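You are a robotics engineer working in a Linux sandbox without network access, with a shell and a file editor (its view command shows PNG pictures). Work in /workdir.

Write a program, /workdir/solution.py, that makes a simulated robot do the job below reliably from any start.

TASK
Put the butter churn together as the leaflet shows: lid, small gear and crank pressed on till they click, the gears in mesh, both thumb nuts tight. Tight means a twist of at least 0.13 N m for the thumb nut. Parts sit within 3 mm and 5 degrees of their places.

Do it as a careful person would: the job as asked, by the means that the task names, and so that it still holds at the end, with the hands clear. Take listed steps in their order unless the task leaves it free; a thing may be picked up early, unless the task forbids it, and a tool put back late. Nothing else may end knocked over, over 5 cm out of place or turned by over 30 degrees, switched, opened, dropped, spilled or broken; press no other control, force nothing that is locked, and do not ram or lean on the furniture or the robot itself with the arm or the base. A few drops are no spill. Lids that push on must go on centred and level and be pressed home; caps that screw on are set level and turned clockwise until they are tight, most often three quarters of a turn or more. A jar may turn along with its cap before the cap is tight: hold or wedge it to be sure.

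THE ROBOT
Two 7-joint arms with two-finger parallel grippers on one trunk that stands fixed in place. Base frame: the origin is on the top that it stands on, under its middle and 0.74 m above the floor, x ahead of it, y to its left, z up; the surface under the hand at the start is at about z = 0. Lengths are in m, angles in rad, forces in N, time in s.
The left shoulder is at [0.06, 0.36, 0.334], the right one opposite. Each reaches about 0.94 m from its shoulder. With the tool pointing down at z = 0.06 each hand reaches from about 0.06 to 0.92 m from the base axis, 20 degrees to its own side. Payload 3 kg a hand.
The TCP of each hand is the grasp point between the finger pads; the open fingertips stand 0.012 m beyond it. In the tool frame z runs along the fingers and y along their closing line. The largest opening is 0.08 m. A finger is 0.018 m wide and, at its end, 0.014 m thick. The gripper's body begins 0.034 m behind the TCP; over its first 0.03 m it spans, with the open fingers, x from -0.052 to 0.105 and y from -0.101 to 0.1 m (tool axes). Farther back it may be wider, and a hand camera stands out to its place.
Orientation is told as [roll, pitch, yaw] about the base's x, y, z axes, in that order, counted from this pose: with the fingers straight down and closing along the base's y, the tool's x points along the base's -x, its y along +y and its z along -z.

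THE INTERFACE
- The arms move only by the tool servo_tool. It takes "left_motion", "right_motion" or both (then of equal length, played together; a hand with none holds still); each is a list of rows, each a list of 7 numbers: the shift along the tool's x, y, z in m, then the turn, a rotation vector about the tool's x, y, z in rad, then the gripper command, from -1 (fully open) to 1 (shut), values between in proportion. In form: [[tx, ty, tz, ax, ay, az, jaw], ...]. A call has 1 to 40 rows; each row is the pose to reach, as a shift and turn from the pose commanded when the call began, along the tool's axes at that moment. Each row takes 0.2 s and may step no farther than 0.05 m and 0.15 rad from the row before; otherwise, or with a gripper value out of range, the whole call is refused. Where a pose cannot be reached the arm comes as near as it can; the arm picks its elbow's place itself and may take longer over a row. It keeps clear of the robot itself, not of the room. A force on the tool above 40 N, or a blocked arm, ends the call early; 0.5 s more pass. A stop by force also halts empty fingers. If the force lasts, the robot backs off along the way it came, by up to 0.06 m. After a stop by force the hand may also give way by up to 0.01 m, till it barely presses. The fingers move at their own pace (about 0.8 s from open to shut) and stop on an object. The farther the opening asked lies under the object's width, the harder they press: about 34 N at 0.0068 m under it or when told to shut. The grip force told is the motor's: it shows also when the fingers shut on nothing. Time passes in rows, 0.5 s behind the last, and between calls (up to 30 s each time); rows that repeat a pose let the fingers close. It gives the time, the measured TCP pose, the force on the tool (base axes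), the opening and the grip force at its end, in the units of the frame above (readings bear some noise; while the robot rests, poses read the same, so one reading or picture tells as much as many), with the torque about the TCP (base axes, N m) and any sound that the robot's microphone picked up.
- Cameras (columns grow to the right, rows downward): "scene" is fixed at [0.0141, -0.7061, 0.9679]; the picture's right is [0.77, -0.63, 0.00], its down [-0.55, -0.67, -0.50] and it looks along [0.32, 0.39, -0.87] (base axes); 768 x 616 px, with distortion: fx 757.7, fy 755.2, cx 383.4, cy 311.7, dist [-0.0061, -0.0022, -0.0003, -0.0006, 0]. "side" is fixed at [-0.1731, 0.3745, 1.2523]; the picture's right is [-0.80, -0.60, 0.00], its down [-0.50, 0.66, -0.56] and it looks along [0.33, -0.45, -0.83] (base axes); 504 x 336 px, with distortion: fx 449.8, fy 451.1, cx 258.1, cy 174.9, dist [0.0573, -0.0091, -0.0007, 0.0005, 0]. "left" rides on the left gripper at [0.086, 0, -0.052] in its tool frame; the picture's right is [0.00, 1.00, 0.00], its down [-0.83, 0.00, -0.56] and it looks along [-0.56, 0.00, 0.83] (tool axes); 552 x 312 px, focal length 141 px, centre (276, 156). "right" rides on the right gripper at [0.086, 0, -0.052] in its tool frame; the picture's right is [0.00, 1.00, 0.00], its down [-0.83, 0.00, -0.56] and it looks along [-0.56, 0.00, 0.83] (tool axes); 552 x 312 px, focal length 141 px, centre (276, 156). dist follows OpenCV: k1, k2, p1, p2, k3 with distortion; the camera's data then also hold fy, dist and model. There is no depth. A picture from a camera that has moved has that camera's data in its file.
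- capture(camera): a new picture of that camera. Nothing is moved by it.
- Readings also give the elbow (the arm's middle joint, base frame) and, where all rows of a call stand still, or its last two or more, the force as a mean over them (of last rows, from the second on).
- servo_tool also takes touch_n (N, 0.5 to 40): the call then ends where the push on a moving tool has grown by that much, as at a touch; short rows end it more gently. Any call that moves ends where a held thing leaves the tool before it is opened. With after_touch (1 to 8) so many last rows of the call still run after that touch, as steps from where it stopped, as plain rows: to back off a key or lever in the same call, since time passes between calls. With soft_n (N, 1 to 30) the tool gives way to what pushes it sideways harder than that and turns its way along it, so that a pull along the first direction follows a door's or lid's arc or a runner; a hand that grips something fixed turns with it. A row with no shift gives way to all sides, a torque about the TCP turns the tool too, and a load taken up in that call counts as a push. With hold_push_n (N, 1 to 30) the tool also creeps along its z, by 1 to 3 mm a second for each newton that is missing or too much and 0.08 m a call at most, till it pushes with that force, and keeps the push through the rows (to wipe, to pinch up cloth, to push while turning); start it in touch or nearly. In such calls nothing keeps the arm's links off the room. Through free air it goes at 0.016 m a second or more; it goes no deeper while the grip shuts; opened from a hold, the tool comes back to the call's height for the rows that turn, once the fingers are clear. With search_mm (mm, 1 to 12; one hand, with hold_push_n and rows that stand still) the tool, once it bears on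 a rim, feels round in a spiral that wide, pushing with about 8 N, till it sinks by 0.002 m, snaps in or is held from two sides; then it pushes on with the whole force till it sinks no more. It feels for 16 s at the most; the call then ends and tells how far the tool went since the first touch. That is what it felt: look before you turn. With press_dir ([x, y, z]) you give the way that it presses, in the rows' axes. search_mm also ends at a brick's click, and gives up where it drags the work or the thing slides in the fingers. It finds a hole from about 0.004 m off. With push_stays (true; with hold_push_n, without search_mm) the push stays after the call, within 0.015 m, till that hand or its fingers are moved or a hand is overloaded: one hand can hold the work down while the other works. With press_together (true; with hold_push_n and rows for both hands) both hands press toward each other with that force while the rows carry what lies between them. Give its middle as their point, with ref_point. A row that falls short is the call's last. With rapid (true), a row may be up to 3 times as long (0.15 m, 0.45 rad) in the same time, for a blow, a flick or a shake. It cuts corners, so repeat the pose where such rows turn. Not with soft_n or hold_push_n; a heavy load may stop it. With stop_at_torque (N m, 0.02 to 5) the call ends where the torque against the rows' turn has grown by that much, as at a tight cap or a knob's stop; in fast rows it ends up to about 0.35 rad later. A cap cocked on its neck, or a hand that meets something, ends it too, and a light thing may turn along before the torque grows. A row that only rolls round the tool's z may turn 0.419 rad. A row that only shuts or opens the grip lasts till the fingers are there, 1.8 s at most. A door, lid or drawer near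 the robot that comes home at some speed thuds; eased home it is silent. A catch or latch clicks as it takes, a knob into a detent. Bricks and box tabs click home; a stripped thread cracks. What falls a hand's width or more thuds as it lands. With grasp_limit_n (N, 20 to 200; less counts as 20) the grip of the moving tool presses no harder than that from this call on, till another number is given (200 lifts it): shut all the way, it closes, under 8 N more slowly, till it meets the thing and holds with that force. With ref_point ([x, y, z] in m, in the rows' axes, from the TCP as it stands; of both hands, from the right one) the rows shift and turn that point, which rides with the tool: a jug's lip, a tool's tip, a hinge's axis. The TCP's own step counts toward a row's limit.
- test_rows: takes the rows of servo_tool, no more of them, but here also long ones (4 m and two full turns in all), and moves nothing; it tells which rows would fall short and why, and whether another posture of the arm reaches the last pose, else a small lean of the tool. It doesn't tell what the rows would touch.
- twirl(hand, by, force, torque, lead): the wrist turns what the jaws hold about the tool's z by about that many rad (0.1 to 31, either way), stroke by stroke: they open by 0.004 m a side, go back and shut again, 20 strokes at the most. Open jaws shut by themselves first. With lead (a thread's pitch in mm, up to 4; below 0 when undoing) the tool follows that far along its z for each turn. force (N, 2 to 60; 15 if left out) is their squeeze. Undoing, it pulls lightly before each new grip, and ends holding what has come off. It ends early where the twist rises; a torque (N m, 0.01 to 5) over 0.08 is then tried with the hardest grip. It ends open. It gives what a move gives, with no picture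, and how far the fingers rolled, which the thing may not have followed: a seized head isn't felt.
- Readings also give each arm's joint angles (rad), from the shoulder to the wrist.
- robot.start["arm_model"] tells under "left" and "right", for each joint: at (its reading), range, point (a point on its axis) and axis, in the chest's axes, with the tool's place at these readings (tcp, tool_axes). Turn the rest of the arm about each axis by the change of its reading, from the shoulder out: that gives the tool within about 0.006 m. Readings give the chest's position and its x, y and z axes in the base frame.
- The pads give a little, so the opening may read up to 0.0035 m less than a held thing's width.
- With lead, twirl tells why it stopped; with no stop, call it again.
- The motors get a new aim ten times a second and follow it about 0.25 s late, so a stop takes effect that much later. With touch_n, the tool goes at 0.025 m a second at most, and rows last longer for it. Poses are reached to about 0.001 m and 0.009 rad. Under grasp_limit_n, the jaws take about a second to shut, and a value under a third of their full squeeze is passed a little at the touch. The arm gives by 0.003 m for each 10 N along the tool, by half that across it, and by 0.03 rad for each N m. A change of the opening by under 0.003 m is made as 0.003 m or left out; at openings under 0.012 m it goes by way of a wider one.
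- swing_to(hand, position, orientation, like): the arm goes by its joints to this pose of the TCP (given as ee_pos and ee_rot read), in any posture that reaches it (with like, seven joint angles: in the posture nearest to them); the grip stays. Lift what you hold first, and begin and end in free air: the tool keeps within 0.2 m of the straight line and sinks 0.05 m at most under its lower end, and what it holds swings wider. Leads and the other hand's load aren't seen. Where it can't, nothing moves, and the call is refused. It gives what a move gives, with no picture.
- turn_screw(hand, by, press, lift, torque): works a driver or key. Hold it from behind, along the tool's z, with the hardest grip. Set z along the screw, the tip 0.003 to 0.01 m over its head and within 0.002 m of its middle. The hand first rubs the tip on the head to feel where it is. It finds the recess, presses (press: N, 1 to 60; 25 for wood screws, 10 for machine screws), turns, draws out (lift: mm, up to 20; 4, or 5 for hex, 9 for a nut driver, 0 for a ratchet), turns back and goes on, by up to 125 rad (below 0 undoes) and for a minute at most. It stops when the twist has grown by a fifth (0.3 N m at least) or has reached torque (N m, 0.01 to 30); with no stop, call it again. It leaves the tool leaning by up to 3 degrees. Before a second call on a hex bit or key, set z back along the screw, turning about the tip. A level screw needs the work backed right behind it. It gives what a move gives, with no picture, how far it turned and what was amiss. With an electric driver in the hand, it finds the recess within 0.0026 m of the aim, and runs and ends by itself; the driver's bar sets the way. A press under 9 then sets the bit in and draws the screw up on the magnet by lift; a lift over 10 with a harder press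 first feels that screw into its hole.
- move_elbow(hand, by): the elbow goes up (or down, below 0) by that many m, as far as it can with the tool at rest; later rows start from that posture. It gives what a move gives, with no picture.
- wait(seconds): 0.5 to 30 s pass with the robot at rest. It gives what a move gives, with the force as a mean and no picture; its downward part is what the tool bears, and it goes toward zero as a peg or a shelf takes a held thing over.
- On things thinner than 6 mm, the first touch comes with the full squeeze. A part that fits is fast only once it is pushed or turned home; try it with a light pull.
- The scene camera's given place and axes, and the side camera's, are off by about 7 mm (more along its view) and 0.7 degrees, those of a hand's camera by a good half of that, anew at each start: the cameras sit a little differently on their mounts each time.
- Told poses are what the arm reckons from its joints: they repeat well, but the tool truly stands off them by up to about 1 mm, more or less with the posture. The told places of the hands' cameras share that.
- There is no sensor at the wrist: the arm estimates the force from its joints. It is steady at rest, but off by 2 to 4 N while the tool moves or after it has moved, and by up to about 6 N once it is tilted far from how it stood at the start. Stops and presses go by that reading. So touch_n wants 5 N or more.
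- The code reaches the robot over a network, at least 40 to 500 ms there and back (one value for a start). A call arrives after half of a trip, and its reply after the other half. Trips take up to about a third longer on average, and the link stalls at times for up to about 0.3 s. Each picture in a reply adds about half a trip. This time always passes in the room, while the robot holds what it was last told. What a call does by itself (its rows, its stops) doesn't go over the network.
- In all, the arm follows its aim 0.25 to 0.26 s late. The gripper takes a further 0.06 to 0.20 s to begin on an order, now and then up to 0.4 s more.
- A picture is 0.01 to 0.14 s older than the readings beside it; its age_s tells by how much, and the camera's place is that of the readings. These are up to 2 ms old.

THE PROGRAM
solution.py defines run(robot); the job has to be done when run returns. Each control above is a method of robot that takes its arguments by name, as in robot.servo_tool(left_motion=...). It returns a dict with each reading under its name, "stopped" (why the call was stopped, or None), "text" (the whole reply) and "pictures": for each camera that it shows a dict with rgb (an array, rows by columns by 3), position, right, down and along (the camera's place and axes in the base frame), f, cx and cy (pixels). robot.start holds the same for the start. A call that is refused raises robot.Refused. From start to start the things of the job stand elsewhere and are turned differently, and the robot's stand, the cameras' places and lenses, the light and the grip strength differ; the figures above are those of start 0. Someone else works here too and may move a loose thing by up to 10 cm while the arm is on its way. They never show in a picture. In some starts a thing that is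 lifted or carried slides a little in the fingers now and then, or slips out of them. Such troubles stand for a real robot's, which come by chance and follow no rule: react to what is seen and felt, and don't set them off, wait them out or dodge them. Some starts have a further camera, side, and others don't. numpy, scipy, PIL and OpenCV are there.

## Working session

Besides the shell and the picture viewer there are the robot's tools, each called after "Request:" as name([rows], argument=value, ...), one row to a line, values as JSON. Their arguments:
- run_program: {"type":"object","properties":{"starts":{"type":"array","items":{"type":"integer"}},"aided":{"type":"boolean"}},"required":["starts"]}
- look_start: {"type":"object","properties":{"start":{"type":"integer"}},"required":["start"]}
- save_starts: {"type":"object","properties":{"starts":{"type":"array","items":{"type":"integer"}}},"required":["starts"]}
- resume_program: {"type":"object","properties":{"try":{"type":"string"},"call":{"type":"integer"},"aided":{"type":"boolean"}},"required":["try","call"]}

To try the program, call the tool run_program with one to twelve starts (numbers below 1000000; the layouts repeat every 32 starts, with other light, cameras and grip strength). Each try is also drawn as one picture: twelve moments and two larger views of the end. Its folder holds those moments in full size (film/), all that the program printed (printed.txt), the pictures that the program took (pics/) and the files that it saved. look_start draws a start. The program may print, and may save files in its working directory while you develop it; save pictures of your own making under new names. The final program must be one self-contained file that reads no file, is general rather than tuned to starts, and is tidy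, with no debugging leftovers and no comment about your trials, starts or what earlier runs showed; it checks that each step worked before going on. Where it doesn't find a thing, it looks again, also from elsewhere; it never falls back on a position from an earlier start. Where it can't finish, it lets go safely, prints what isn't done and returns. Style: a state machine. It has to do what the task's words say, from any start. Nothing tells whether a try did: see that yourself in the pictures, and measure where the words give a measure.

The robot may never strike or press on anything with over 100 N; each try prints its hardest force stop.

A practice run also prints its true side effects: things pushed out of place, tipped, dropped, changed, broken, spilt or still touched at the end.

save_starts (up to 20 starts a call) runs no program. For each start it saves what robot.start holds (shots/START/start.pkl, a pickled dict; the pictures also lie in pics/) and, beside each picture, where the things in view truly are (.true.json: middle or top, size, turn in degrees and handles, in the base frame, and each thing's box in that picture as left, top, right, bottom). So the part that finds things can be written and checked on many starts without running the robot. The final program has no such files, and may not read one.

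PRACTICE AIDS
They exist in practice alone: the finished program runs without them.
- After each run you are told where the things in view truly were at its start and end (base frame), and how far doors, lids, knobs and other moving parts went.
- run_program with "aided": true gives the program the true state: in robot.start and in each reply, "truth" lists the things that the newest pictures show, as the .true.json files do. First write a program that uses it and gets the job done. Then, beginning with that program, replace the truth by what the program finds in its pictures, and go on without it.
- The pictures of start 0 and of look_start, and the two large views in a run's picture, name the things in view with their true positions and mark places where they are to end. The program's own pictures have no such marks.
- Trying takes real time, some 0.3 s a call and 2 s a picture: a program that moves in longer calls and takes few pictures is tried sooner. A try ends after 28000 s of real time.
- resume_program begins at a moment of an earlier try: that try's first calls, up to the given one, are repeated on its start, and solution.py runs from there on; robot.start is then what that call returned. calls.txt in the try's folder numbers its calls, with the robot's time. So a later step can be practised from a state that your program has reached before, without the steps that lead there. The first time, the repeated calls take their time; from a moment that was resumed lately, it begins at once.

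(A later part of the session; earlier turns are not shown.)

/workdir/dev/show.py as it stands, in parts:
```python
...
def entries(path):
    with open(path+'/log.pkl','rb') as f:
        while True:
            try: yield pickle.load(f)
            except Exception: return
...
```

```bash
cd /workdir; export OMP_NUM_THREADS=1; python - <<'E'
import sys,numpy as np
sys.path.insert(0,'/workdir/dev')
from show import entries
np.set_printoptions(precision=2,suppress=True,linewidth=200)
for n,name,kw,r in entries('runs/033_start224'):
    if name=='note':
        if r[1]=='state' and r[3]>=6 and r[2] in('PICK','AIM','TIGHTEN','STAGE'): print(n,r[2],r[3],end='; ')
        if n>=762 and n<790 and r[1] in('track','stroke'): print('   ',r[1:])
    elif 762<=n<790 and name!='capture': print(n,name[:5],len(kw.get('left_motion',[])),np.array(kw.get('left_motion',[[0]])[-1])*1e3,np.array(r['left_ee_pos'])*1e3,np.degrees(r['left_ee_rot']).round(),np.array(r['left_joint angles']),np.round(r['left_wrist_force']),(r['stopped'] or '')[:80],[l[:150] for l in r['text'].splitlines() if 'short' in l or 'reach' in l or 'near' in l])
    if n==0 and name=='start': print(np.array(r['arm_model']['left']['range']).T)
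E
```

```text
[[-2.86 -1.73 -2.86  0.1  -2.86 -0.58 -3.65]
 [ 2.86  1.73  2.86  3.04  2.86  3.12  2.08]]
368 PICK 6; 382 STAGE 6; 391 PICK 6; 449 PICK 6; 501 PICK 6; 515 AIM 6; 526 PICK 7; 539 STAGE 7; 548 PICK 7; 564 AIM 7; 574 TIGHTEN 7; 704 PICK 8; 716 STAGE 8; 725 PICK 8; 741 AIM 8; 748 TIGHTEN 8;     ('track', np.True_, array([-3.3, -1.7]), np.float64(104.8))
763 servo 3 [  -2.32    3.78    0.5     2.31   -3.83 -159.19   87.5 ] [ 235.3 -294.2  187.3] [  0.   0. 162.] [ 0.97  0.58  0.4   1.68 -0.27  0.94 -1.99] [2. 2. 0.]  []
764 servo 5 [    0.      0.      0.      0.      0.  -1941.     87.5] [ 234.6 -294.2  187. ] [  0.   0. -87.] [ 1.25  0.55  0.07  1.68 -0.04  0.92 -0.17] [-1.  4.  0.]  []
765 servo 2 [ 0.16  0.53 -0.5  -0.   -2.    2.   87.5 ] [ 235.1 -294.4  187.4] [  0.   0. -87.] [ 1.25  0.55  0.07  1.68 -0.04  0.92 -0.18] [ 0.  3. -0.]  []
766 servo 9 [   0.     0.     4.     0.     0.  2094.4 1000. ] [ 235.7 -297.1  187.5] [  0.   0. 153.] [ 0.94  0.59  0.43  1.67 -0.29  0.94 -2.13] [-0. -5.  4.]  []
767 servo 1 [ 0.   0.   0.   0.   0.   0.  87.5] [ 235.5 -298.2  186.9] [  0.   0. 153.] [ 0.95  0.6   0.43  1.66 -0.29  0.95 -2.13] [1. 3. 0.]  []
    ('stroke', np.float64(5.8), False, 0.0, 24.1, np.float64(186.9))
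768 servo 1 [ 0.   0.  -4.   0.   0.   0.  87.5] [ 236.2 -294.3  187.9] [  0.   0. 153.] [ 0.94  0.59  0.43  1.68 -0.29  0.94 -2.13] [ 1.  2. -1.]  []
    ('track', np.True_, array([-4.7, -2.3]), np.float64(101.7))
770 servo 3 [  -4.26    4.37    0.4     4.29   -3.69 -151.19   87.5 ] [ 233.9 -294.6  187.6] [  0.   0. 155.] [ 0.95  0.59  0.43  1.68 -0.29  0.94 -2.1 ] [-0.  2. -1.]  ['left hand out of reach, approached as far as the arm can: row 2 (row 2: the arm would meet the other arm; short by 0.005 m and 0.122 rad)']
771 servo 2 [  -2.44    2.99    0.1     2.23   -3.88 -118.19   87.5 ] [ 233.9 -294.6  187.6] [  0.   0. 155.] [ 0.95  0.59  0.43  1.68 -0.29  0.94 -2.1 ] [ 0.  2. -1.]  ['left hand out of reach, approached as far as the arm can: row 1 (row 1: the arm would meet the other arm; short by 0.004 m and 0.122 rad)']
772 servo 2 [  -2.44    2.99    0.1     2.23   -3.88 -118.19   87.5 ] [ 233.9 -294.6  187.6] [  0.   0. 155.] [ 0.95  0.59  0.43  1.68 -0.29  0.94 -2.1 ] [ 0.  2. -1.]  ['left hand out of reach, approached as far as the arm can: row 1 (row 1: the arm would meet the other arm; short by 0.004 m and 0.122 rad)']
773 wait 0 [0.] [ 233.9 -294.6  187.6] [  0.   0. 155.] [ 0.95  0.59  0.43  1.68 -0.29  0.94 -2.1 ] [ 0.  2. -1.]  []
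774 servo 1 [   0.     0.     0.     0.     0.     0.  -237.5] [ 233.9 -294.6  187.6] [  0.   0. 155.] [ 0.95  0.59  0.43  1.68 -0.29  0.94 -2.1 ] [ 0.  2. -1.]  []
775 servo 2 [   0.29    0.15  -72.6    -0.     -0.      0.   -237.5 ] [ 233.9 -294.6  187.6] [  0.   0. 155.] [ 0.95  0.59  0.43  1.68 -0.29  0.94 -2.1 ] [ 0.  2. -1.]  ['left hand out of reach, approached as far as the arm can: row 1 (row 1: the arm would meet the other arm; short by 0.036 m and 0.0 rad)']
776 wait 0 [0.] [ 233.9 -294.6  187.6] [  0.   0. 155.] [ 0.95  0.59  0.43  1.68 -0.29  0.94 -2.1 ] [-0.  2. -1.]  []
777 servo 1 [   0.     0.     0.     0.     0.     0.  -562.5] [ 233.9 -294.6  187.6] [  0.   0. 155.] [ 0.95  0.59  0.43  1.68 -0.29  0.94 -2.1 ] [ 0.  2. -1.]  []
778 servo 2 [   0.29    0.15  -72.6    -0.     -0.      0.   -562.5 ] [ 233.9 -294.6  187.6] [  0.   0. 155.] [ 0.95  0.59  0.43  1.68 -0.29  0.94 -2.1 ] [-0.  2. -1.]  ['left hand out of reach, approached as far as the arm can: row 1 (row 1: the arm would meet the other arm; short by 0.036 m and 0.0 rad)']
779 wait 0 [0.] [ 233.9 -294.6  187.6] [  0.   0. 155.] [ 0.95  0.59  0.43  1.68 -0.29  0.94 -2.1 ] [ 0.  2. -1.]  []
780 servo 1 [   0.    0.    0.    0.    0.    0. -885.] [ 233.9 -294.6  187.6] [  0.   0. 155.] [ 0.95  0.59  0.43  1.68 -0.29  0.94 -2.1 ] [ 0.  2. -1.]  []
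781 servo 2 [   0.29    0.15  -72.6    -0.     -0.      0.   -885.  ] [ 233.9 -294.6  187.6] [  0.   0. 155.] [ 0.95  0.59  0.43  1.68 -0.29  0.94 -2.1 ] [ 0.  2. -1.]  ['left hand out of reach, approached as far as the arm can: row 1 (row 1: the arm would meet the other arm; short by 0.036 m and 0.0 rad)']
782 wait 0 [0.] [ 233.9 -294.6  187.6] [  0.   0. 155.] [ 0.95  0.59  0.43  1.68 -0.29  0.94 -2.1 ] [-0.  2. -1.]  []
783 servo 1 [    0.     0.     0.     0.     0.     0. -1000.] [ 233.9 -294.6  187.6] [  0.   0. 155.] [ 0.95  0.59  0.43  1.68 -0.29  0.94 -2.1 ] [ 0.  3. -1.]  []
784 servo 2 [    0.29     0.15   -72.6     -0.      -0.       0.   -1000.  ] [ 233.9 -294.6  187.6] [  0.   0. 155.] [ 0.95  0.59  0.43  1.68 -0.29  0.94 -2.1 ] [ 0.  2. -1.]  ['left hand out of reach, approached as far as the arm can: row 1 (row 1: the arm would meet the other arm; short by 0.036 m and 0.0 rad)']
785 wait 0 [0.] [ 233.9 -294.6  187.6] [  0.   0. 155.] [ 0.95  0.59  0.43  1.68 -0.29  0.94 -2.1 ] [ 0.  2. -1.]  []
786 servo 1 [    0.     0.     0.     0.     0.     0. -1000.] [ 233.9 -294.6  187.6] [  0.   0. 155.] [ 0.95  0.59  0.43  1.68 -0.29  0.94 -2.1 ] [ 0.  3. -1.]  []
787 servo 2 [    0.29     0.15   -72.6     -0.      -0.       0.   -1000.  ] [ 233.9 -294.6  187.6] [  0.   0. 155.] [ 0.95  0.59  0.43  1.68 -0.29  0.94 -2.1 ] [ 0.  2. -1.]  ['left hand out of reach, approached as far as the arm can: row 1 (row 1: the arm would meet the other arm; short by 0.036 m and 0.0 rad)']
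788 wait 0 [0.] [ 233.9 -294.6  187.6] [  0.   0. 155.] [ 0.95  0.59  0.43  1.68 -0.29  0.94 -2.1 ] [ 0.  2. -1.]  []
789 servo 1 [    0.     0.     0.     0.     0.     0. -1000.] [ 233.9 -294.6  187.6] [  0.   0. 155.] [ 0.95  0.59  0.43  1.68 -0.29  0.94 -2.1 ] [ 0.  2. -1.]  []
```

```bash
cd /workdir; wc -l src/*.py; ls runs | tail -12; ls dev
```

```text
   101 src/a_head.py
   359 src/b_shapes.py
   123 src/c_kin.py
   116 src/d_arm.py
   181 src/e_room.py
   259 src/f_plan.py
   201 src/g_see.py
   361 src/h_find.py
   454 src/i_job.py
  2155 total
029_start202
029_start209
029_start210
030_start194
031_start10
032_start10
033_start214
033_start215
033_start216
033_start217
033_start222
033_start224
a.png
aid.py
b.png
ba.py
cal.py
cam.py
col.py
contacts.pkl
crops.py
ds.py
ed.py
ex1.py
ex10.py
ex11.py
ex12.py
ex13.py
ex14.py
ex15.py
ex2.py
ex3.py
ex4.py
ex5.py
ex6.py
ex7.py
ex8.py
ex9.py
feat.py
feat2.py
final.sh
fing.pkl
fing.py
fing2.py
fing3.py
fing4.py
fing5.py
fingV.pkl
fitmast.py
fitmast2.py
fitmast3.py
fitmast4.py
held.py
kin.py
lay.py
lay2.py
lib0.py
load.py
logger.py
m.png
m0.png
m1.png
m2.png
m3.png
mast.py
meas.py
meas2.py
meas3.py
merit.py
merit2.py
merit3.py
merit4.py
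mk.sh
mkds.py
mont.py
ov.py
phantom.py
pics.py
plantest.py
prof.py
prof2.py
pt.sh
rests.py
runlog.py
show.py
sim.py
src_028
stats.py
sv1.py
svtest.py
t1.py
t10.py
t11.py
t12.py
t13.py
t14.py
t15.py
t16.py
t17.py
t18.py
t19.py
t2.py
t20.py
t21.py
t22.py
t23.py
t24.py
t25.py
t26.py
t27.py
t28.py
t29.py
t3.py
t30.py
t31.py
t32.py
t33.py
t34.py
t35.py
t36.py
t4.py
t5.py
t6.py
t7.py
t8.py
t9.py
tab.py
tab2.py
tab3.py
tables.pkl
tones.pkl
tones.py
truth.py
```

```bash
cd /workdir; cat src/a_head.py src/c_kin.py src/d_arm.py
```

```text
"""Puts the butter churn together with two arms, from what their cameras show.

Lengths are in metres, angles in radians, poses are 4 x 4 matrices in the base frame.
The tables of shapes are written in millimetres.
"""
from contextlib import contextmanager, suppress
from copy import copy
from dataclasses import dataclass, replace
from enum import Enum, auto
from functools import cache, cached_property
from itertools import product
from operator import itemgetter

import cv2
import numpy as np
from scipy.spatial.distance import cdist
from scipy.spatial.transform import Rotation

MM = 1e-3
DEG = np.pi / 180
first = itemgetter(0)


class Trouble(Exception):
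    """A step did not work out; the state machine decides what to do about it."""


class Blocked(Trouble):
    """There is no clear way to where an arm was to go; it has not set out."""


# ---------------------------------------------------------------- poses

def shift(x=0.0, y=0.0, z=0.0):
    pose = np.eye(4)
    pose[:3, 3] = x, y, z
    return pose


def turn(x=0.0, y=0.0, z=0.0):
    pose = np.eye(4)
    pose[:3, :3] = cv2.Rodrigues(np.array([x, y, z], float))[0]
    return pose


def inverse(pose):
    return np.linalg.inv(pose)


def apply(pose, points):
    return np.asarray(points) @ pose[:3, :3].T + pose[:3, 3]


def rotvec(pose):
    return Rotation.from_matrix(pose[..., :3, :3]).as_rotvec()


def heading(pose):
    return np.arctan2(pose[1, 0], pose[0, 0])


def tilt(pose):
    return np.arccos(np.clip(pose[2, 2], -1, 1))


def about(point, move):
    """A move that is given about a point, as a move in the base frame."""
    return shift(*point) @ move @ shift(*np.negative(point))


def wrap(angle):
    return (angle + np.pi) % (2 * np.pi) - np.pi


def length(vectors):
    return np.sqrt(np.einsum("...i,...i", vectors, vectors))


def unit(vectors):
    return vectors / np.maximum(length(vectors), 1e-12)[..., None]


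def grid(*axes):
    return np.stack(np.meshgrid(*axes, indexing="ij"), -1).reshape(-1, len(axes))


def beads(start, end, radius, count):
    """A row of spheres (x, y, z, radius)."""
    return np.c_[np.linspace(start, end, count), np.full(count, radius)]


DOWN = turn(y=np.pi)
ROUND = np.arange(0, 360, 15) * DEG
OUTWARDS = np.c_[np.cos(ROUND), np.sin(ROUND), 0 * ROUND]


def pointing(x, y, z, yaw, lean=0.0):
    """The tool's pose, fingers down; a lean above zero raises the hand's camera."""
    return shift(x, y, z) @ turn(z=yaw) @ turn(y=lean) @ DOWN


# ---------------------------------------------------------------- the robot's body

def hand_spheres(opening):
    """Spheres that fill the gripper, in the tool's frame; the fingers come first."""
    half = opening / MM / 2
    fingers = [beads((-3, side * (half + y), z), (3, side * (half + y), z), radius, 2)
               for side in (-1, 1) for y, z, radius in ((7, 5, 7), (8, -5, 7), (14, -16, 9), (16, -27, 9))]
    body = [beads((x, -91, -44), (x, 91, -44), 10, 14) for x in (-9, 9)]
    body += [beads((0, -80, -62), (0, 80, -62), 23, 8), beads((0, -77, -82), (0, 77, -82), 27, 7),
             beads((-38, 0, -57), (-38, 0, -80), 19, 2), beads((92, 0, -65), (92, 0, -65), 21, 1),
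             beads((40, 0, -98), (68, 0, -80), 12, 2), beads((0, -58, -125), (0, 58, -125), 29, 2),
             beads((0, 0, -135), (0, 0, -250), 47, 4)]
    return np.vstack(fingers + body) * MM


FINGER_SPHERES = 16
PAD_MIDDLE = 4.8 * MM
HAND_CAMERA = np.array([86, 0, -52]) * MM
POLE = np.vstack([beads((4, 0, 90), (-150, 0, 620), 19, 30), beads((-130, 0, 670), (-110, 0, 820), 80, 3)]) * MM
MAST = Shape(Round(52, 0, 35), Block((-35, 35), (-35, 35), (0, 82)), Block((-120, 72), (-28, 28), (90, 112)),
             Balls(POLE))
PEDESTAL = Shape(Round(82, 0, 90), Round(62, 90, 400), Block((-155, 0), (-97, 97), (0, 60)), Round(70, 0, 120, x=-45))


class Chain:
    """Forward and inverse kinematics of one arm, for many postures at once. The two arms are mirror images."""

    SHOULDER_SPHERES = 5
    NEAR_SPHERES = 15

    def __init__(self, model, chest):
        self.rest = np.array(model["at"])
        self.axes = unit(np.array(model["axis"]))
        self.points = np.array(model["point"]) + chest
        self.low, self.high = np.array(model["range"]).T
        self.tcp = shift(*(np.array(model["tcp"]) + chest))
        self.tcp[:3, :3] = Rotation.from_matrix(np.array(model["tool_axes"]).T).as_matrix()
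        self.foot = shift(*self.points[0, :2])
        self.sense = np.sign(self.axes[0, 2])
        shoulder, upper, elbow, wrist, flange = self.points[[1, 2, 3, 4, 6]]
        forearm = self.axes[4] * ((wrist - elbow) @ self.axes[4])
        knuckle = (flange + wrist - self.axes[6] * ((flange - wrist) @ self.axes[6])) / 2
        inwards = self.axes[[1, 3, 5]] * self.sense
        hip = shoulder - 0.035 * inwards[0] - (0, 0, 0.08)
        bulge = 0.75 * shoulder + 0.25 * upper + 0.035 * inwards[0]
        rows = [(0, beads(hip, hip, 0.06, 1)), (1, beads(bulge, bulge, 0.06, 1)),
                (1, beads(shoulder - 0.07 * inwards[0], shoulder + 0.07 * inwards[0], 0.062, 3)),
                (1, beads(0.7 * shoulder + 0.3 * upper, 0.2 * shoulder + 0.8 * upper, 0.062, 4)),
                (2, beads(elbow - 0.06 * inwards[1], elbow + 0.06 * inwards[1], 0.06, 3)),
                (3, beads(wrist - 0.8 * forearm, wrist - 0.55 * forearm, 0.062, 3)),
                (4, beads(wrist - 0.45 * forearm + 0.05 * inwards[2],
                          wrist - 0.14 * forearm + 0.085 * inwards[2], 0.047, 3)),
                (4, beads(wrist + 0.09 * inwards[2], wrist + 0.005 * inwards[2], 0.056, 3)),
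                (5, beads(knuckle, knuckle, 0.05, 1))]
        self.link_of = np.concatenate([[link] * len(spheres) for link, spheres in rows])
        self.link_spheres = np.vstack([spheres for _, spheres in rows])

    def links(self, postures):
        """How each link has moved from its place in the model: postures x 7 x 4 x 4."""
        angles = np.atleast_2d(postures) - self.rest
        steps = np.tile(np.eye(4), angles.shape + (1, 1))
        turns = Rotation.from_rotvec((angles[..., None] * self.axes).reshape(-1, 3)).as_matrix()
        steps[..., :3, :3] = turns.reshape(-1, 7, 3, 3)
        steps[..., :3, 3] = self.points - np.einsum("nkij,kj->nki", steps[..., :3, :3], self.points)
        for k in range(1, 7):
            steps[:, k] = steps[:, k - 1] @ steps[:, k]
        return steps

    def tool(self, postures):
        return self.links(postures)[:, 6] @ self.tcp

    def spheres(self, postures, carried):
        """Centres and radii of the links' spheres, then of those carried in the tool's frame."""
        rest = np.vstack([self.link_spheres[:, :3], apply(self.tcp, carried[:, :3])])
        moves = self.links(postures)[:, np.r_[self.link_of, [6] * len(carried)]]
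        centres = np.einsum("nkij,kj->nki", moves[..., :3, :3], rest) + moves[..., :3, 3]
        return centres, np.r_[self.link_spheres[:, 3], carried[:, 3]]

    def guess(self, targets, swivel):
        """Elbow-up postures that point the arm at the targets."""
        flange = targets[:, :3, 3] - 0.2 * targets[:, :3, 2] - self.foot[:3, 3]
        bearing = np.arctan2(flange[:, 1], flange[:, 0])
        far = np.clip((np.hypot(flange[:, 0], flange[:, 1]) - 0.3) / 0.45, 0, 1)
        roll = wrap(np.arctan2(-targets[:, 0, 1], targets[:, 1, 1]) - bearing)
        zero = np.zeros(len(targets))
        return np.stack([self.sense * bearing - swivel, far - 0.2, zero + swivel, 2.8 - 1.7 * far, zero,
                         0.6 + 0.4 * far, -self.sense * roll], axis=1)

    def solve(self, targets, postures):
        """Postures near the given ones, with the same third joint, that reach the targets; and which do."""
        postures = np.array(np.broadcast_to(postures, (len(targets), 7)))
        free = [0, 1, 3, 4, 5, 6]
        for _ in range(14):
            links = self.links(postures)
            tool = links[:, 6] @ self.tcp
            error = np.c_[targets[:, :3, 3] - tool[:, :3, 3],
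                          0.25 * rotvec(targets[:, :3, :3] @ tool[:, :3, :3].transpose(0, 2, 1))]
            if np.abs(error).max() < 1e-4:
                break
            axes = np.einsum("nkij,kj->nki", links[..., :3, :3], self.axes)
            points = np.einsum("nkij,kj->nki", links[..., :3, :3], self.points) + links[..., :3, 3]
            jacobian = np.concatenate([np.cross(axes, tool[:, None, :3, 3] - points), 0.25 * axes], 2)[:, free]
            step = np.linalg.solve(jacobian @ jacobian.transpose(0, 2, 1) + 3e-4 * np.eye(6),
                                   jacobian @ error[..., None])[..., 0]
            postures[:, free] += step / np.maximum(1, np.abs(step).max(1, keepdims=True) / 0.6)
            postures[:, :6] = np.clip(postures[:, :6], self.low[:6], self.high[:6])
        middle = (self.low[6] + self.high[6]) / 2
        postures[:, 6] = middle + wrap(postures[:, 6] - middle)
        return postures, length(error) < 1e-3

    def all_round(self, distances, heights, rolls):
        """Easy postures all round the shoulder, with the fingers down."""
        x, y = self.foot[:2, 3]
        poses = np.array([pointing(x + r * np.cos(a), y + r * np.sin(a), z, a + roll)
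                          for a, r, z, roll in grid(ROUND, distances, heights, rolls)])
        postures, good = self.solve(poses, self.guess(poses, 0.0))
        return postures[good & (self.slack(postures) > 0.2)]

    def slack(self, postures):
        """How far the joint nearest to its end is from it."""
        return np.minimum(postures - self.low, self.high - postures).min(-1)


# ---------------------------------------------------------------- moving one arm

class Arm:
    """One arm's readings and its plain motions. An opening of zero tells the fingers to shut."""

    GIVE = 0.3 * MM

    def __init__(self, robot, name):
        self.robot, self.name = robot, name
        self.chain = Chain(robot.start["arm_model"][name], np.array(robot.start["chest position"]))
        self.opening = 0.08
        self.load = self.hold = self.grip = None
        self.mount = np.eye(4)
        self.sounds, self.trail = "", []
        self.note(robot.start)
        self.parked = self.posture

    def note(self, reply):
        self.pose = shift(*reply[f"{self.name}_ee_pos"])
        self.pose[:3, :3] = Rotation.from_euler("xyz", reply[f"{self.name}_ee_rot"]).as_matrix() @ DOWN[:3, :3]
        self.posture = np.array(reply[f"{self.name}_joint angles"])
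        self.gap = reply[f"{self.name}_finger_gap"]
        self.push = reply[f"{self.name}_wrist_force"][2]
        self.twist = reply[f"{self.name}_moment"][2]
        self.sounds += " ".join(line for line in reply["text"].splitlines() if "heard" in line)

    def carried(self):
        """Spheres that fill the hand and its load, in the tool's frame."""
        if self.load is None:
            return hand_spheres(self.gap)
        spheres = self.load.kind.spheres()
        return np.vstack([hand_spheres(self.gap), np.c_[apply(self.hold, spheres[:, :3]), spheres[:, 3]]])

    def body(self, posture, opening):
        centres, radii = self.chain.spheres(posture, hand_spheres(opening))
        return Thing(Shape(Balls(np.c_[centres[0], radii])), np.eye(4), 0.024)

    def holds(self):
        return self.load is not None and abs(self.gap - self.grip.width * MM) < 3 * MM

    def check(self, reply, may_stop=False):
        """Takes the readings, and tells whether the call ended early."""
        self.note(reply)
        if self.load is not None and not self.holds():
            raise Trouble(f"the {self.load.kind.name} is no longer held as it was taken")
        if reply["stopped"] and not may_stop:
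            raise Trouble(reply["stopped"])
        return bool(reply["stopped"])

    def play(self, rows, **options):
        """Rows of a shift, a turn and, if it is to change, the opening."""
        motion = []
        for row in rows:
            self.opening = row[6] if len(row) > 6 else self.opening
            motion.append([float(value) for value in (*row[:6], np.clip(1 - self.opening / 0.04, -1, 1))])
        return self.check(self.robot.servo_tool(**{f"{self.name}_motion": motion}, **options), bool(options))

    def rows_to(self, target, pace=0.045):
        step = inverse(self.pose) @ target
        row = np.r_[step[:3, 3], rotvec(step)]
        count = min(int(max(length(row[:3]) / pace, length(row[3:]) / 0.14)) + 1, 39)
        return [row * (k + 1) / count for k in range(count)]

    def miss(self, target):
        step = inverse(self.pose) @ target
        return max(length(step[:3, 3]), 0.06 * length(rotvec(step)))

    def move(self, target):
        self.play(self.rows_to(target))
        if self.miss(target) > 0.015:
            raise Trouble(f"the {self.name} arm fell short")

    def settle(self, target):
        """Moves till the hand stands still at the very pose."""
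        for _ in range(3):
            rows = self.rows_to(target, 0.03)
            self.play(rows + rows[-1:])
            if self.miss(target) < 0.9 * MM:
                return
        if self.miss(target) > 2 * MM:
            raise Trouble(f"the {self.name} arm fell short")

    def probe(self, target, force, pace):
        """Moves gently, and tells whether it touched something on the way."""
        return self.play(self.rows_to(target, pace), touch_n=force)

    def roll(self, angle):
        self.play([(0, 0, 0, 0, 0, each) for each in np.linspace(0, angle, int(abs(angle) / 0.41) + 2)[1:]])

    def relax(self):
        """Takes back the push that a pressing call leaves."""
        if self.push > 4:
            self.play([np.r_[-self.GIVE * self.push * -self.pose[2, :3], 0, 0, 0]])

    def open(self, opening):
        self.load = None
        self.play([(0, 0, 0, 0, 0, 0, opening)])

    def shut(self):
        self.play([(0, 0, 0, 0, 0, 0, 0.0)])

    def swing(self, posture):
        """Goes by the joints, in stretches short enough to keep to the straight way between postures."""
        count = int(np.abs(posture - self.posture)[:6].max() / 1.2) + 1
        for goal in np.linspace(self.posture, posture, count + 1)[1:]:
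            pose = self.chain.tool(goal)[0]
            angles = Rotation.from_matrix((pose @ DOWN)[:3, :3]).as_euler("xyz")
            try:
                self.check(self.robot.swing_to(hand=self.name, position=pose[:3, 3].tolist(),
                                               orientation=angles.tolist(), like=goal.tolist()))
            except self.robot.Refused:
                self.follow(self.chain.tool(np.linspace(self.posture, goal, 4)[1:]))

    def follow(self, poses):
        for pose in poses:
            self.move(pose)
```

```bash
cd /workdir; cat src/e_room.py src/f_plan.py
```

```text
# ---------------------------------------------------------------- the room, and ways through it

@dataclass
class Lane:
    """A clear way straight down to a pose of the tool, from the posture at its top."""
    arm: Arm
    pose: np.ndarray
    top: np.ndarray
    posture: np.ndarray
    cost: float
    index: int
    sweep: float = 0.0


class Room:
    """What stands where. Till that is known, the arms keep above a floor as high as the tallest thing."""

    LEVERS = np.array([0.7, 0.7, 0.4, 0.5, 0.25, 0.3, 0.13])
    TRAVEL_MARGIN = 0.012
    FLOOR_MARGIN = 0.008

    def __init__(self, arms):
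        self.arms = arms
        self.mast = Thing(MAST, np.eye(4))
        self.fixtures = [self.mast] + [Thing(PEDESTAL, arm.chain.foot, 0.027) for arm in arms]
        self.table = self.churn = None
        self.things = []
        self.floor = LEAFLET_HEIGHT
        self.leeway = 0.0
        self.barred = []

    def other(self, arm):
        return self.arms[1 - self.arms.index(arm)]

    def walls(self):
        """Planes behind the table and beside it, each as its normal and its distance."""
        depth, width = self.table.kind.bounds.high[:2]
        ahead, left, middle = self.table.pose[:3, [0, 1, 3]].T
        gaps = (ahead, depth + 0.02), (left, width + 0.15), (-left, width + 0.15)
        return [(normal, normal @ middle + gap) for normal, gap in gaps]

    def headroom(self, centres, radii):
        """How much room each of a hand's spheres leaves above the table."""
        margins = self.FLOOR_MARGIN * (np.arange(len(radii)) >= FINGER_SPHERES) - self.leeway * (radii > 0.015)
        return centres[:, 2] - radii - margins

    def clearance(self, arm, postures, opening=None, alone=False):
        """How much room each posture leaves beyond all margins.

        With an opening, that is for the empty hand and the other arm parked; without, for both arms as they are now.
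        An arm that is alone need not mind the other.
        """
        other = self.other(arm)
        body = other.body(other.parked, 0.08) if opening else other.body(other.posture, other.gap)
        centres, radii = arm.chain.spheres(postures, hand_spheres(opening) if opening else arm.carried())
        links = len(arm.chain.link_spheres)
        room = centres[..., 2] - self.floor - self.FLOOR_MARGIN
        room[:, links:links + FINGER_SPHERES] += self.FLOOR_MARGIN
        room[:, :Chain.NEAR_SPHERES] = np.inf
        for normal, offset in self.walls():
            room = np.minimum(room, offset - centres @ normal)
        for thing in self.things + self.fixtures + [body] * (not alone):
            part = np.s_[:, Chain.NEAR_SPHERES if thing.pose is arm.chain.foot else 0:]
            distances = thing.kind.distance(thing.pose, centres[part], radii[part[1]] + thing.margin + 0.03)
            room[part] = np.minimum(room[part], distances - thing.margin)
        room[:, :Chain.SHOULDER_SPHERES] += self.TRAVEL_MARGIN
        return (room - radii + self.leeway * (radii > 0.015)).min(1)

    def lanes(self, arm, poses, opening, need, height, swivel=0.0):
        """The lanes to those poses that are clear for the needed rise; they go up to the height if they can."""
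        poses = np.array(poses)
        postures = arm.chain.guess(poses, swivel)
        tops, room, slack = poses.copy(), np.full(len(poses), 0.015), np.full(len(poses), 0.5)
        usable, rising = np.ones(len(poses), bool), np.arange(len(poses))
        most = max(need, height - poses[0, 2, 3])
        for rise in np.unique(np.r_[np.arange(0, need, 0.022), np.arange(need, most - 0.02, 0.04), need, most]):
            if not len(rising):
                break
            targets = shift(z=rise) @ poses[rising]
            found, good = arm.chain.solve(targets, postures[rising])
            good &= arm.chain.slack(found) > 0.07
            left = np.full(len(rising), -1.0)
            if good.any():
                left[good] = self.clearance(arm, found[good], opening)
            good &= left > 0
            usable[rising[~good]] &= rise > need
            rising = rising[good]
            postures[rising], tops[rising] = found[good], targets[good]
            room[rising] = np.minimum(room[rising], left[good] + (0.004 if rise == 0 else 0))
            slack[rising] = np.minimum(slack[rising], arm.chain.slack(found[good]))
        costs = (0.15 * np.abs(postures - arm.posture).max(1) - 100 * room - 2 * slack + abs(swivel)
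                 + 8 * np.maximum(height - tops[:, 2, 3], 0))
        usable &= self.setbacks(arm, postures) < 2
        return [Lane(arm, poses[k], tops[k], postures[k], costs[k], k) for k in np.flatnonzero(usable)]

    def setbacks(self, arm, postures):
        """How often things have gone wrong in such postures; it counts double if the hand was rolled alike, too."""
        alike = [np.abs(postures - lane.posture) < 0.2 for lane in self.barred if lane.arm is arm]
        return sum(joints[:, :6].all(1) * (1 + joints[:, 6]) for joints in alike)

    def clear_between(self, arm, start, goal):
        """Whether a swing keeps its distance; near an end, as much distance as that end has will do."""
        span = np.abs(goal - start) @ self.LEVERS
        shares = np.linspace(0, 1, int(span / 0.035) + 3)
        room = self.clearance(arm, start + shares[:, None] * (goal - start))
        wanted = np.minimum(room[0] + 0.05 * span * shares, room[-1] + 0.05 * span * (1 - shares)) - 0.003
        return np.all(room > np.minimum(wanted, self.TRAVEL_MARGIN))

    def waypoints(self, arm, start, goal):
        """Free postures that a swing may go by, high up all round the shoulder or near its ends; least detour first."""
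        postures = arm.chain.all_round((0.33, 0.48, 0.62), (0.34, 0.48), [0.0])
        found = [np.c_[postures[:, :6], np.full(len(postures), roll)] for roll in (start[6], goal[6])]
        scatter = np.random.default_rng(0).normal(size=(300, 7)) * np.linspace(0.1, 0.6, 300)[:, None]
        found = np.vstack(found + [start + scatter, goal + scatter])
        found = found[(arm.chain.slack(found) > 0.05) & (arm.chain.tool(found)[:, 2, 2] < -0.5)]
        found = found[self.clearance(arm, found) > self.TRAVEL_MARGIN]
        detours = [(np.abs(found - end) @ self.LEVERS) ** 2 for end in (start, goal)]
        return found[np.argsort(sum(detours))]

    def route(self, arm, goal):
        """The postures of a clear way to the goal. Trees grow from both ends, first along the way the arm came."""
        if self.clear_between(arm, arm.posture, goal):
            return [goal]
        trees = [[arm.posture]], [[goal]]
        waypoints = self.waypoints(arm, arm.posture, goal)
        for node in [*arm.trail[:-9:-1], *waypoints[:400], *waypoints[::-3]]:
            ways = []
            for tree in trees:
                nearest = sorted(tree[1:], key=lambda way: np.abs(way[-1] - node) @ self.LEVERS)[:1]
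                ways += [way + [node] for way in tree[:1] + nearest if self.clear_between(arm, way[-1], node)][:1]
                tree += ways[-1:] if ways and ways[-1][0] is tree[0][0] else []
            if len(ways) == 2:
                return self.shorten(arm, ways[0] + ways[1][-2::-1])
        raise Blocked(f"no clear way for the {arm.name} arm")

    def shorten(self, arm, way):
        """What is needed of a way, without its first posture."""
        far = next(k for k in range(len(way) - 1, 0, -1) if k == 1 or self.clear_between(arm, way[0], way[k]))
        return [way[far]] + (self.shorten(arm, way[far:]) if far < len(way) - 1 else [])

    def park(self, arm, busy):
        """Chooses a high posture that keeps the arm away from the middle, and from the other at a busy place."""
        column = np.vstack([beads((0, 0, -0.07), (0, 0, -0.07), 0.1, 1), hand_spheres(0.08)[-4:]])
        other = self.other(arm).chain
        poses = np.array([pointing(*busy[:2], z, 0.0) for z in (0.1, 0.2, 0.3)])
        working, good = other.solve(poses, other.guess(poses, 0.0))
        postures = arm.chain.all_round((0.3, 0.42, 0.54), (0.45, 0.62), ROUND[[0, 6]])
        below = arm.chain.tool(postures)[:, :3, 3] * (1, 1, 0)
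        postures = postures[self.table.kind.distance(self.table.pose, below) < 0.4]
        centres, radii = arm.chain.spheres(postures, column)
        crowding = sum(np.exp(-length(centres - (x, 0.0, 0.5)) / 0.15).sum(1) for x in (0.0, 0.35))
        crowding += 0.1 * np.abs(postures[:, 0])
        for posture in working[good]:
            others, sizes = other.spheres(posture, column)
            gaps = length(centres[:, :, None] - others) - radii[:, None] - sizes
            crowding += np.exp(-gaps / 0.03).sum((1, 2))
        x, y = (self.table.pose - arm.chain.foot)[:2, 3]
        for posture in postures[crowding.argsort()]:
            way = np.linspace(np.r_[arm.chain.sense * np.arctan2(y, x), posture[1:]], posture, 30)
            if (self.clearance(arm, posture, 0.08)[0] > self.TRAVEL_MARGIN
                    and self.clearance(arm, way, 0.08, alone=True).min() > self.TRAVEL_MARGIN):
                arm.parked = posture
                return

    def swing(self, arm, goal):
        if np.abs(goal - arm.posture).max() > 0.3 or arm.miss(arm.chain.tool(goal)[0]) > 0.01:
            for posture in self.route(arm, goal):
                arm.trail.append(arm.posture)
                arm.swing(posture)

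    def travel(self, arm, goal):
        """Parks the other arm and takes this one to a posture."""
        other = self.other(arm)
        try:
            self.swing(other, other.parked)
        except Blocked:
            self.swing(arm, arm.parked)
            self.swing(other, other.parked)
        self.swing(arm, goal)


# ---------------------------------------------------------------- choosing grasps

HOVER = 0.055
LOOK_RISE = 0.016
TRAVEL_HEIGHT = 0.25
LEANS = np.arange(-45, 61, 7.5) * DEG


@dataclass
class Pick:
    """A way to take a thing; if it is direct, the thing goes straight to its place, else it is set down again."""
    thing: Thing
    grip: Grip
    lane: Lane
    direct: bool = False

    @property
    def hold(self):
        return inverse(self.lane.pose) @ self.thing.pose


def grasp_pose(thing, grip, yaw, lean):
    """The tool's pose for a grip; a leaning hand stands higher, so that its fingertips go no lower."""
    x, y, z = apply(thing.pose, np.array(grip.point) * MM)
    z = max(z, 9 * MM) + (7.2 * np.cos(lean) + 9.6 * abs(np.sin(lean)) - 7.2) * MM
    return pointing(x, y, z, yaw, lean) @ shift(z=-PAD_MIDDLE)


def grasp_yaws(thing, grip):
    line = grip.line(thing.pose)
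    if line is None:
        return ROUND
    return np.arctan2(line[1], line[0]) + np.array([-90, 90]) * DEG if abs(line[2]) < 0.2 else []


def follow(pose, grip, before, after):
    """A planned grasp, carried along with a small move of its thing."""
    point, old, new = np.array(grip.point) * MM, grip.line(before), grip.line(after)
    swing = 0.0 if old is None or new is None else np.arctan2(np.cross(old, new)[2], old[:2] @ new[:2])
    return shift(*apply(after, point)) @ turn(z=swing) @ shift(*-apply(before, point)) @ pose


def upright_lean(hold):
    """How the hand leans while the thing that it holds stands upright."""
    return np.arctan2(hold[0, 2], -hold[2, 2])


class Planner:
    """Finds an arm and a grasp that put a part in its place, or else set it down where that can be done."""

    def __init__(self, room):
        self.room = room

    def margins(self):
        """Makes the room's margins ever smaller, for as long as no plan is found."""
        for self.room.leeway in (0.0, 3 * MM, 6 * MM):
            yield

    def choose(self, step, things):
        """The best pick for a step. Where room is scarce, the idle arm makes way, and then the margins shrink."""
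        for _ in self.margins():
            for busy in [self.room.churn, *things]:
                for arm in self.room.arms[::-1]:
                    self.room.park(arm, busy.pose[:3, 3])
                pick = self.direct(step, things, self.room.arms) or self.indirect(step, things)
                if pick:
                    return pick
        self.room.barred = []
        raise Trouble(f"no arm can take the {step.kind.name}")

    def way_on(self, step, arm):
        """A lane for setting down the part that the arm now holds."""
        for _ in self.margins():
            lane = self.staging(arm, step, arm.grip, arm.hold)
            if lane:
                return lane
        raise Trouble(f"there is no place to stand the {step.kind.name}")

    def picks(self, arm, thing, leans, swivel=0.0):
        """The grasps that the arm can take, best first."""
        found = []
        margin, thing.margin = thing.margin, 0.5 * MM
        for grip in thing.kind.grips:
            choices = [(yaw, lean) for yaw in grasp_yaws(thing, grip) for lean in leans]
            if choices and (thing.upright or grip.fallen):
                poses = [grasp_pose(thing, grip, *choice) for choice in choices]
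                height = TRAVEL_HEIGHT + grip.point[2] * MM / 2
                for lane in self.room.lanes(arm, poses, grip.opening, HOVER, height, swivel):
                    lane.cost += 2 * abs(choices[lane.index][1]) + 2 * self.blind_spots(thing, lane)
                    found.append(Pick(thing, grip, lane))
        thing.margin = margin
        return sorted(found, key=lambda pick: pick.lane.cost)

    def blind_spots(self, thing, lane):
        """From how many of the two places where the hand's camera looks at a thing the churn or the mast hides it."""
        rays = np.array([apply(pose, HAND_CAMERA) for pose in (lane.top, shift(z=HOVER) @ lane.pose)]) - thing.centre
        depths = [each.kind.hit(each.pose, thing.centre, unit(rays)) for each in (self.room.churn, self.room.mast)]
        return np.sum(np.min(depths, 0) < length(rays))

    def direct(self, step, things, arms):
        """The best pick after which a part can go straight to its place."""
        options = []
        for thing, arm in product([thing for thing in things if thing.upright], arms):
            picks = [pick for pick in self.picks(arm, thing, [0.0]) if pick.grip.fits]
            for pick in picks[:1] if picks and picks[0].grip.across is None else picks:
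                lane = self.fitting(arm, step, pick.grip, pick.hold)
                if lane:
                    options.append((pick.lane.cost + lane.cost, replace(pick, direct=True)))
        return min(options, key=lambda option: option[0])[1] if options else None

    def indirect(self, step, things):
        """The best pick after which a part can be set down better than it is now."""
        for swivel in (0.0, 0.6, -0.6):
            options = [option for thing, arm in product(things, self.room.arms)
                       for option in self.prospects(arm, thing, swivel)]
            for _, _, pick in sorted(options, key=first)[:6]:
                self.room.things.remove(pick.thing)
                staging = self.staging(pick.lane.arm, step, pick.grip, pick.hold)
                self.room.things.append(pick.thing)
                if staging:
                    return pick
        return None

    def prospects(self, arm, thing, swivel=0.0):
        """The best pick for each lean of the hand, with a cost and the least tilt at which it can leave the part."""
        picks = {}
        for pick in self.picks(arm, thing, LEANS, swivel):
            picks.setdefault((pick.grip.width, round(upright_lean(pick.hold) / DEG)), pick)
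        return [(pick.lane.cost + 12 * cost, tilt(rest), pick) for pick in picks.values()
                for cost, _, rest in self.ways_down(thing.kind, pick.grip, pick.hold)[:1]]

    def seats(self, step):
        """The poses in which the step's part may go on, each with a cost. The lid keeps its posts from the robot."""
        seat = self.room.churn.pose @ step.pose()
        if step.kind is BRIDGE:
            return [(seat, 0.0)]
        if step.kind is not LID:
            return [(seat @ turn(z=angle), 0.0) for angle in ROUND]
        away = min((seat[:2, 3] - thing.pose[:2, 3] for thing in self.room.fixtures), key=length)
        pin = np.arctan2(away[1], away[0]) - np.pi / 2
        weight = 4.0 if length(away) < 0.3 else 0.5
        return [(shift(*seat[:3, 3]) @ turn(z=pin + angle), weight * (abs(np.sin(angle)) + (np.cos(angle) < 0) / 4))
                for angle in ROUND]

    def fitting(self, arm, step, grip, hold):
        """The best lane for putting the held part on. A nut needs room for the hand to roll clockwise."""
        seats, costs = zip(*self.seats(step))
        poses = np.array(seats) @ inverse(hold)
        need = (step.entry - step.seat[2]) * MM + LOOK_RISE
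        for swivel in (0.0, 0.5, -0.5, 1.0, -1.0):
            lanes = self.room.lanes(arm, poses, grip.opening, need, TRAVEL_HEIGHT + grip.point[2] * MM, swivel)
            rolls = {lane.index: lane.posture[6] for lane in lanes}
            for lane in lanes:
                lane.cost += costs[lane.index]
                if step.kind is NUT:
                    ahead = [rolls.get((lane.index - k) % len(ROUND), np.inf) for k in range(len(ROUND))]
                    lane.sweep = ROUND[np.argmin([abs(b - a) < 1 for a, b in zip(ahead, ahead[1:] + [np.inf])])]
                    lane.cost += 12 / lane.sweep if lane.sweep > 0.7 else np.inf
            best = min(lanes, key=lambda lane: lane.cost, default=None)
            if best and best.cost < np.inf:
                return best
        return None

    def hemmed_in(self):
        """The parts beside the churn that no hand can get at."""
        room = self.room
        near = [thing for thing in room.things
                if thing.kind.grips and length((thing.centre - room.churn.centre)[:2]) < 0.16]
        return [thing for thing in near if not any(self.picks(arm, thing, LEANS[::2]) for arm in room.arms)]

    def slides(self, arm, thing):
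        """The small shifts away from a thing for which there is room, while the arm holds the churn by its lid."""
        room, churn = self.room, self.room.churn
        ways = sorted(OUTWARDS, key=lambda way: way @ (thing.centre - churn.centre))[:9]
        slides = np.array([shift(*far * way) for far, way in product((0.018, 0.026, 0.034), ways)])
        wall = apply(churn.pose, np.vstack([0.064 * OUTWARDS + (0, 0, z) for z in (0.005, 0.03, 0.06, 0.13)]))
        postures, good = arm.chain.solve(slides @ arm.pose, arm.posture)
        room.things.remove(churn)
        good &= room.clearance(arm, postures, arm.grip.opening) > 0
        for other in room.things + room.fixtures:
            good &= [other.kind.distance(other.pose, apply(slide, wall)).min() > 0 for slide in slides]
        room.things.append(churn)
        return slides[good]

    def way_out(self, arm):
        """The least slide of the churn that frees the parts beside it; None if none is needed or none will do."""
        churn, found = self.room.churn, None
        kind, pose = churn.kind, churn.pose
        churn.kind, self.room.leeway = churn_after(len(STEPS) - 1), 0.0
        for thing in self.hemmed_in()[:1]:
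            for slide in self.slides(arm, thing):
                churn.pose = slide @ pose
                if not self.hemmed_in():
                    found = slide
                    break
        churn.kind, churn.pose = kind, pose
        return found

    def can_fit(self, arm, step):
        thing = Thing(step.kind, np.eye(4))
        return any(self.fitting(arm, step, grip, inverse(grasp_pose(thing, grip, yaw, 0.0)))
                   for grip in step.kind.grips if grip.fits for yaw in grasp_yaws(thing, grip)[:2])

    def spots(self, arms, needed):
        """Places on the table with that much room round them and within easy reach of the arms, best first."""
        table = self.room.table
        size = table.kind.bounds.high - 0.1
        spots = apply(table.pose, grid(np.arange(-size[0], size[0], 0.02), np.arange(-size[1], size[1], 0.02), [0.0]))
        free = np.full(len(spots), 0.11)
        for thing in self.room.things + self.room.fixtures:
            tall = apply(thing.pose, thing.kind.bounds.high)[2] > 0.05
            free = np.minimum(free, thing.kind.distance(thing.pose, spots + (0, 0, 0.01), 0.2) + (0 if tall else 0.02))
        strain = np.max([np.abs(length(spots - arm.chain.foot[:3, 3]) - 0.52) for arm in arms], 0)
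        costs = 0.3 * np.maximum(strain - 0.1, 0) + 2 * np.maximum(strain - 0.2, 0) - free
        costs[(free < needed) | (spots[:, 0] < 0.15)] = np.inf
        found = []
        while costs.min() < np.inf and len(found) < 8:
            found.append(spots[costs.argmin()])
            costs[length(spots - found[-1]) < 0.07] = np.inf
        return found

    def ways_down(self, kind, grip, hold):
        """Ways to let a held part go over the origin, each as a cost, the tool's pose and the part's pose at rest."""
        hand, found = hand_spheres(grip.opening), []
        leans = wrap(upright_lean(hold) + np.arange(0, 360, 2.5) * DEG)
        for lean in leans[(leans > -46 * DEG) & (leans < 76 * DEG)]:
            pose = pointing(0, 0, 0, 0, lean)
            pose = kind.lowering(pose @ hold) @ shift(*-apply(pose @ hold, kind.middle)[:2]) @ pose
            rest, sure = kind.settle(pose @ hold)
            if sure and self.room.headroom(apply(pose, hand[:, :3]), hand[:, 3]).min() > 0:
                fall, strain = abs(tilt(pose @ hold) - tilt(rest)), max(0.3 * (abs(lean) - 45 * DEG), 0.01 * abs(lean))
                found.append((tilt(rest) + fall + strain, pose, rest))
        return sorted(found, key=first)[::3]

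    def serves(self, arm, step, thing):
        """Whether the arm could take a part from there to its place or, if it lies, turn it nearer to upright."""
        self.room.things.append(thing)
        if thing.upright:
            good = self.direct(step, [thing], [arm]) is not None
        else:
            good = any(least < tilt(thing.pose) - 0.1 for _, least, _ in self.prospects(arm, thing))
        self.room.things.pop()
        return good

    def staging(self, arm, step, grip, hold):
        """A lane for setting the held part down, as nearly upright as may be, where it can be taken for its step."""
        kind = step.kind
        needed = min(length((kind.bounds.high - kind.middle)[:2]) + 0.03, 0.09)
        takers = [each for each in (arm, self.room.other(arm)) if self.can_fit(each, step)]
        places = [(taker, spot) for taker in takers for spot in self.spots([arm, taker], needed)]
        for (_, pose, rest), (taker, spot) in product(self.ways_down(kind, grip, hold), places):
            moves = np.array([shift(*spot) @ turn(z=yaw) for yaw in ROUND])
            lanes = self.room.lanes(arm, moves @ pose, grip.opening, HOVER, TRAVEL_HEIGHT)
            for lane in sorted(lanes, key=lambda lane: lane.cost)[:6 if kind.symmetry or tilt(rest) > 0.1 else 1]:
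                if self.serves(taker, step, Thing(kind, moves[lane.index] @ rest)):
                    return lane
        return None
```

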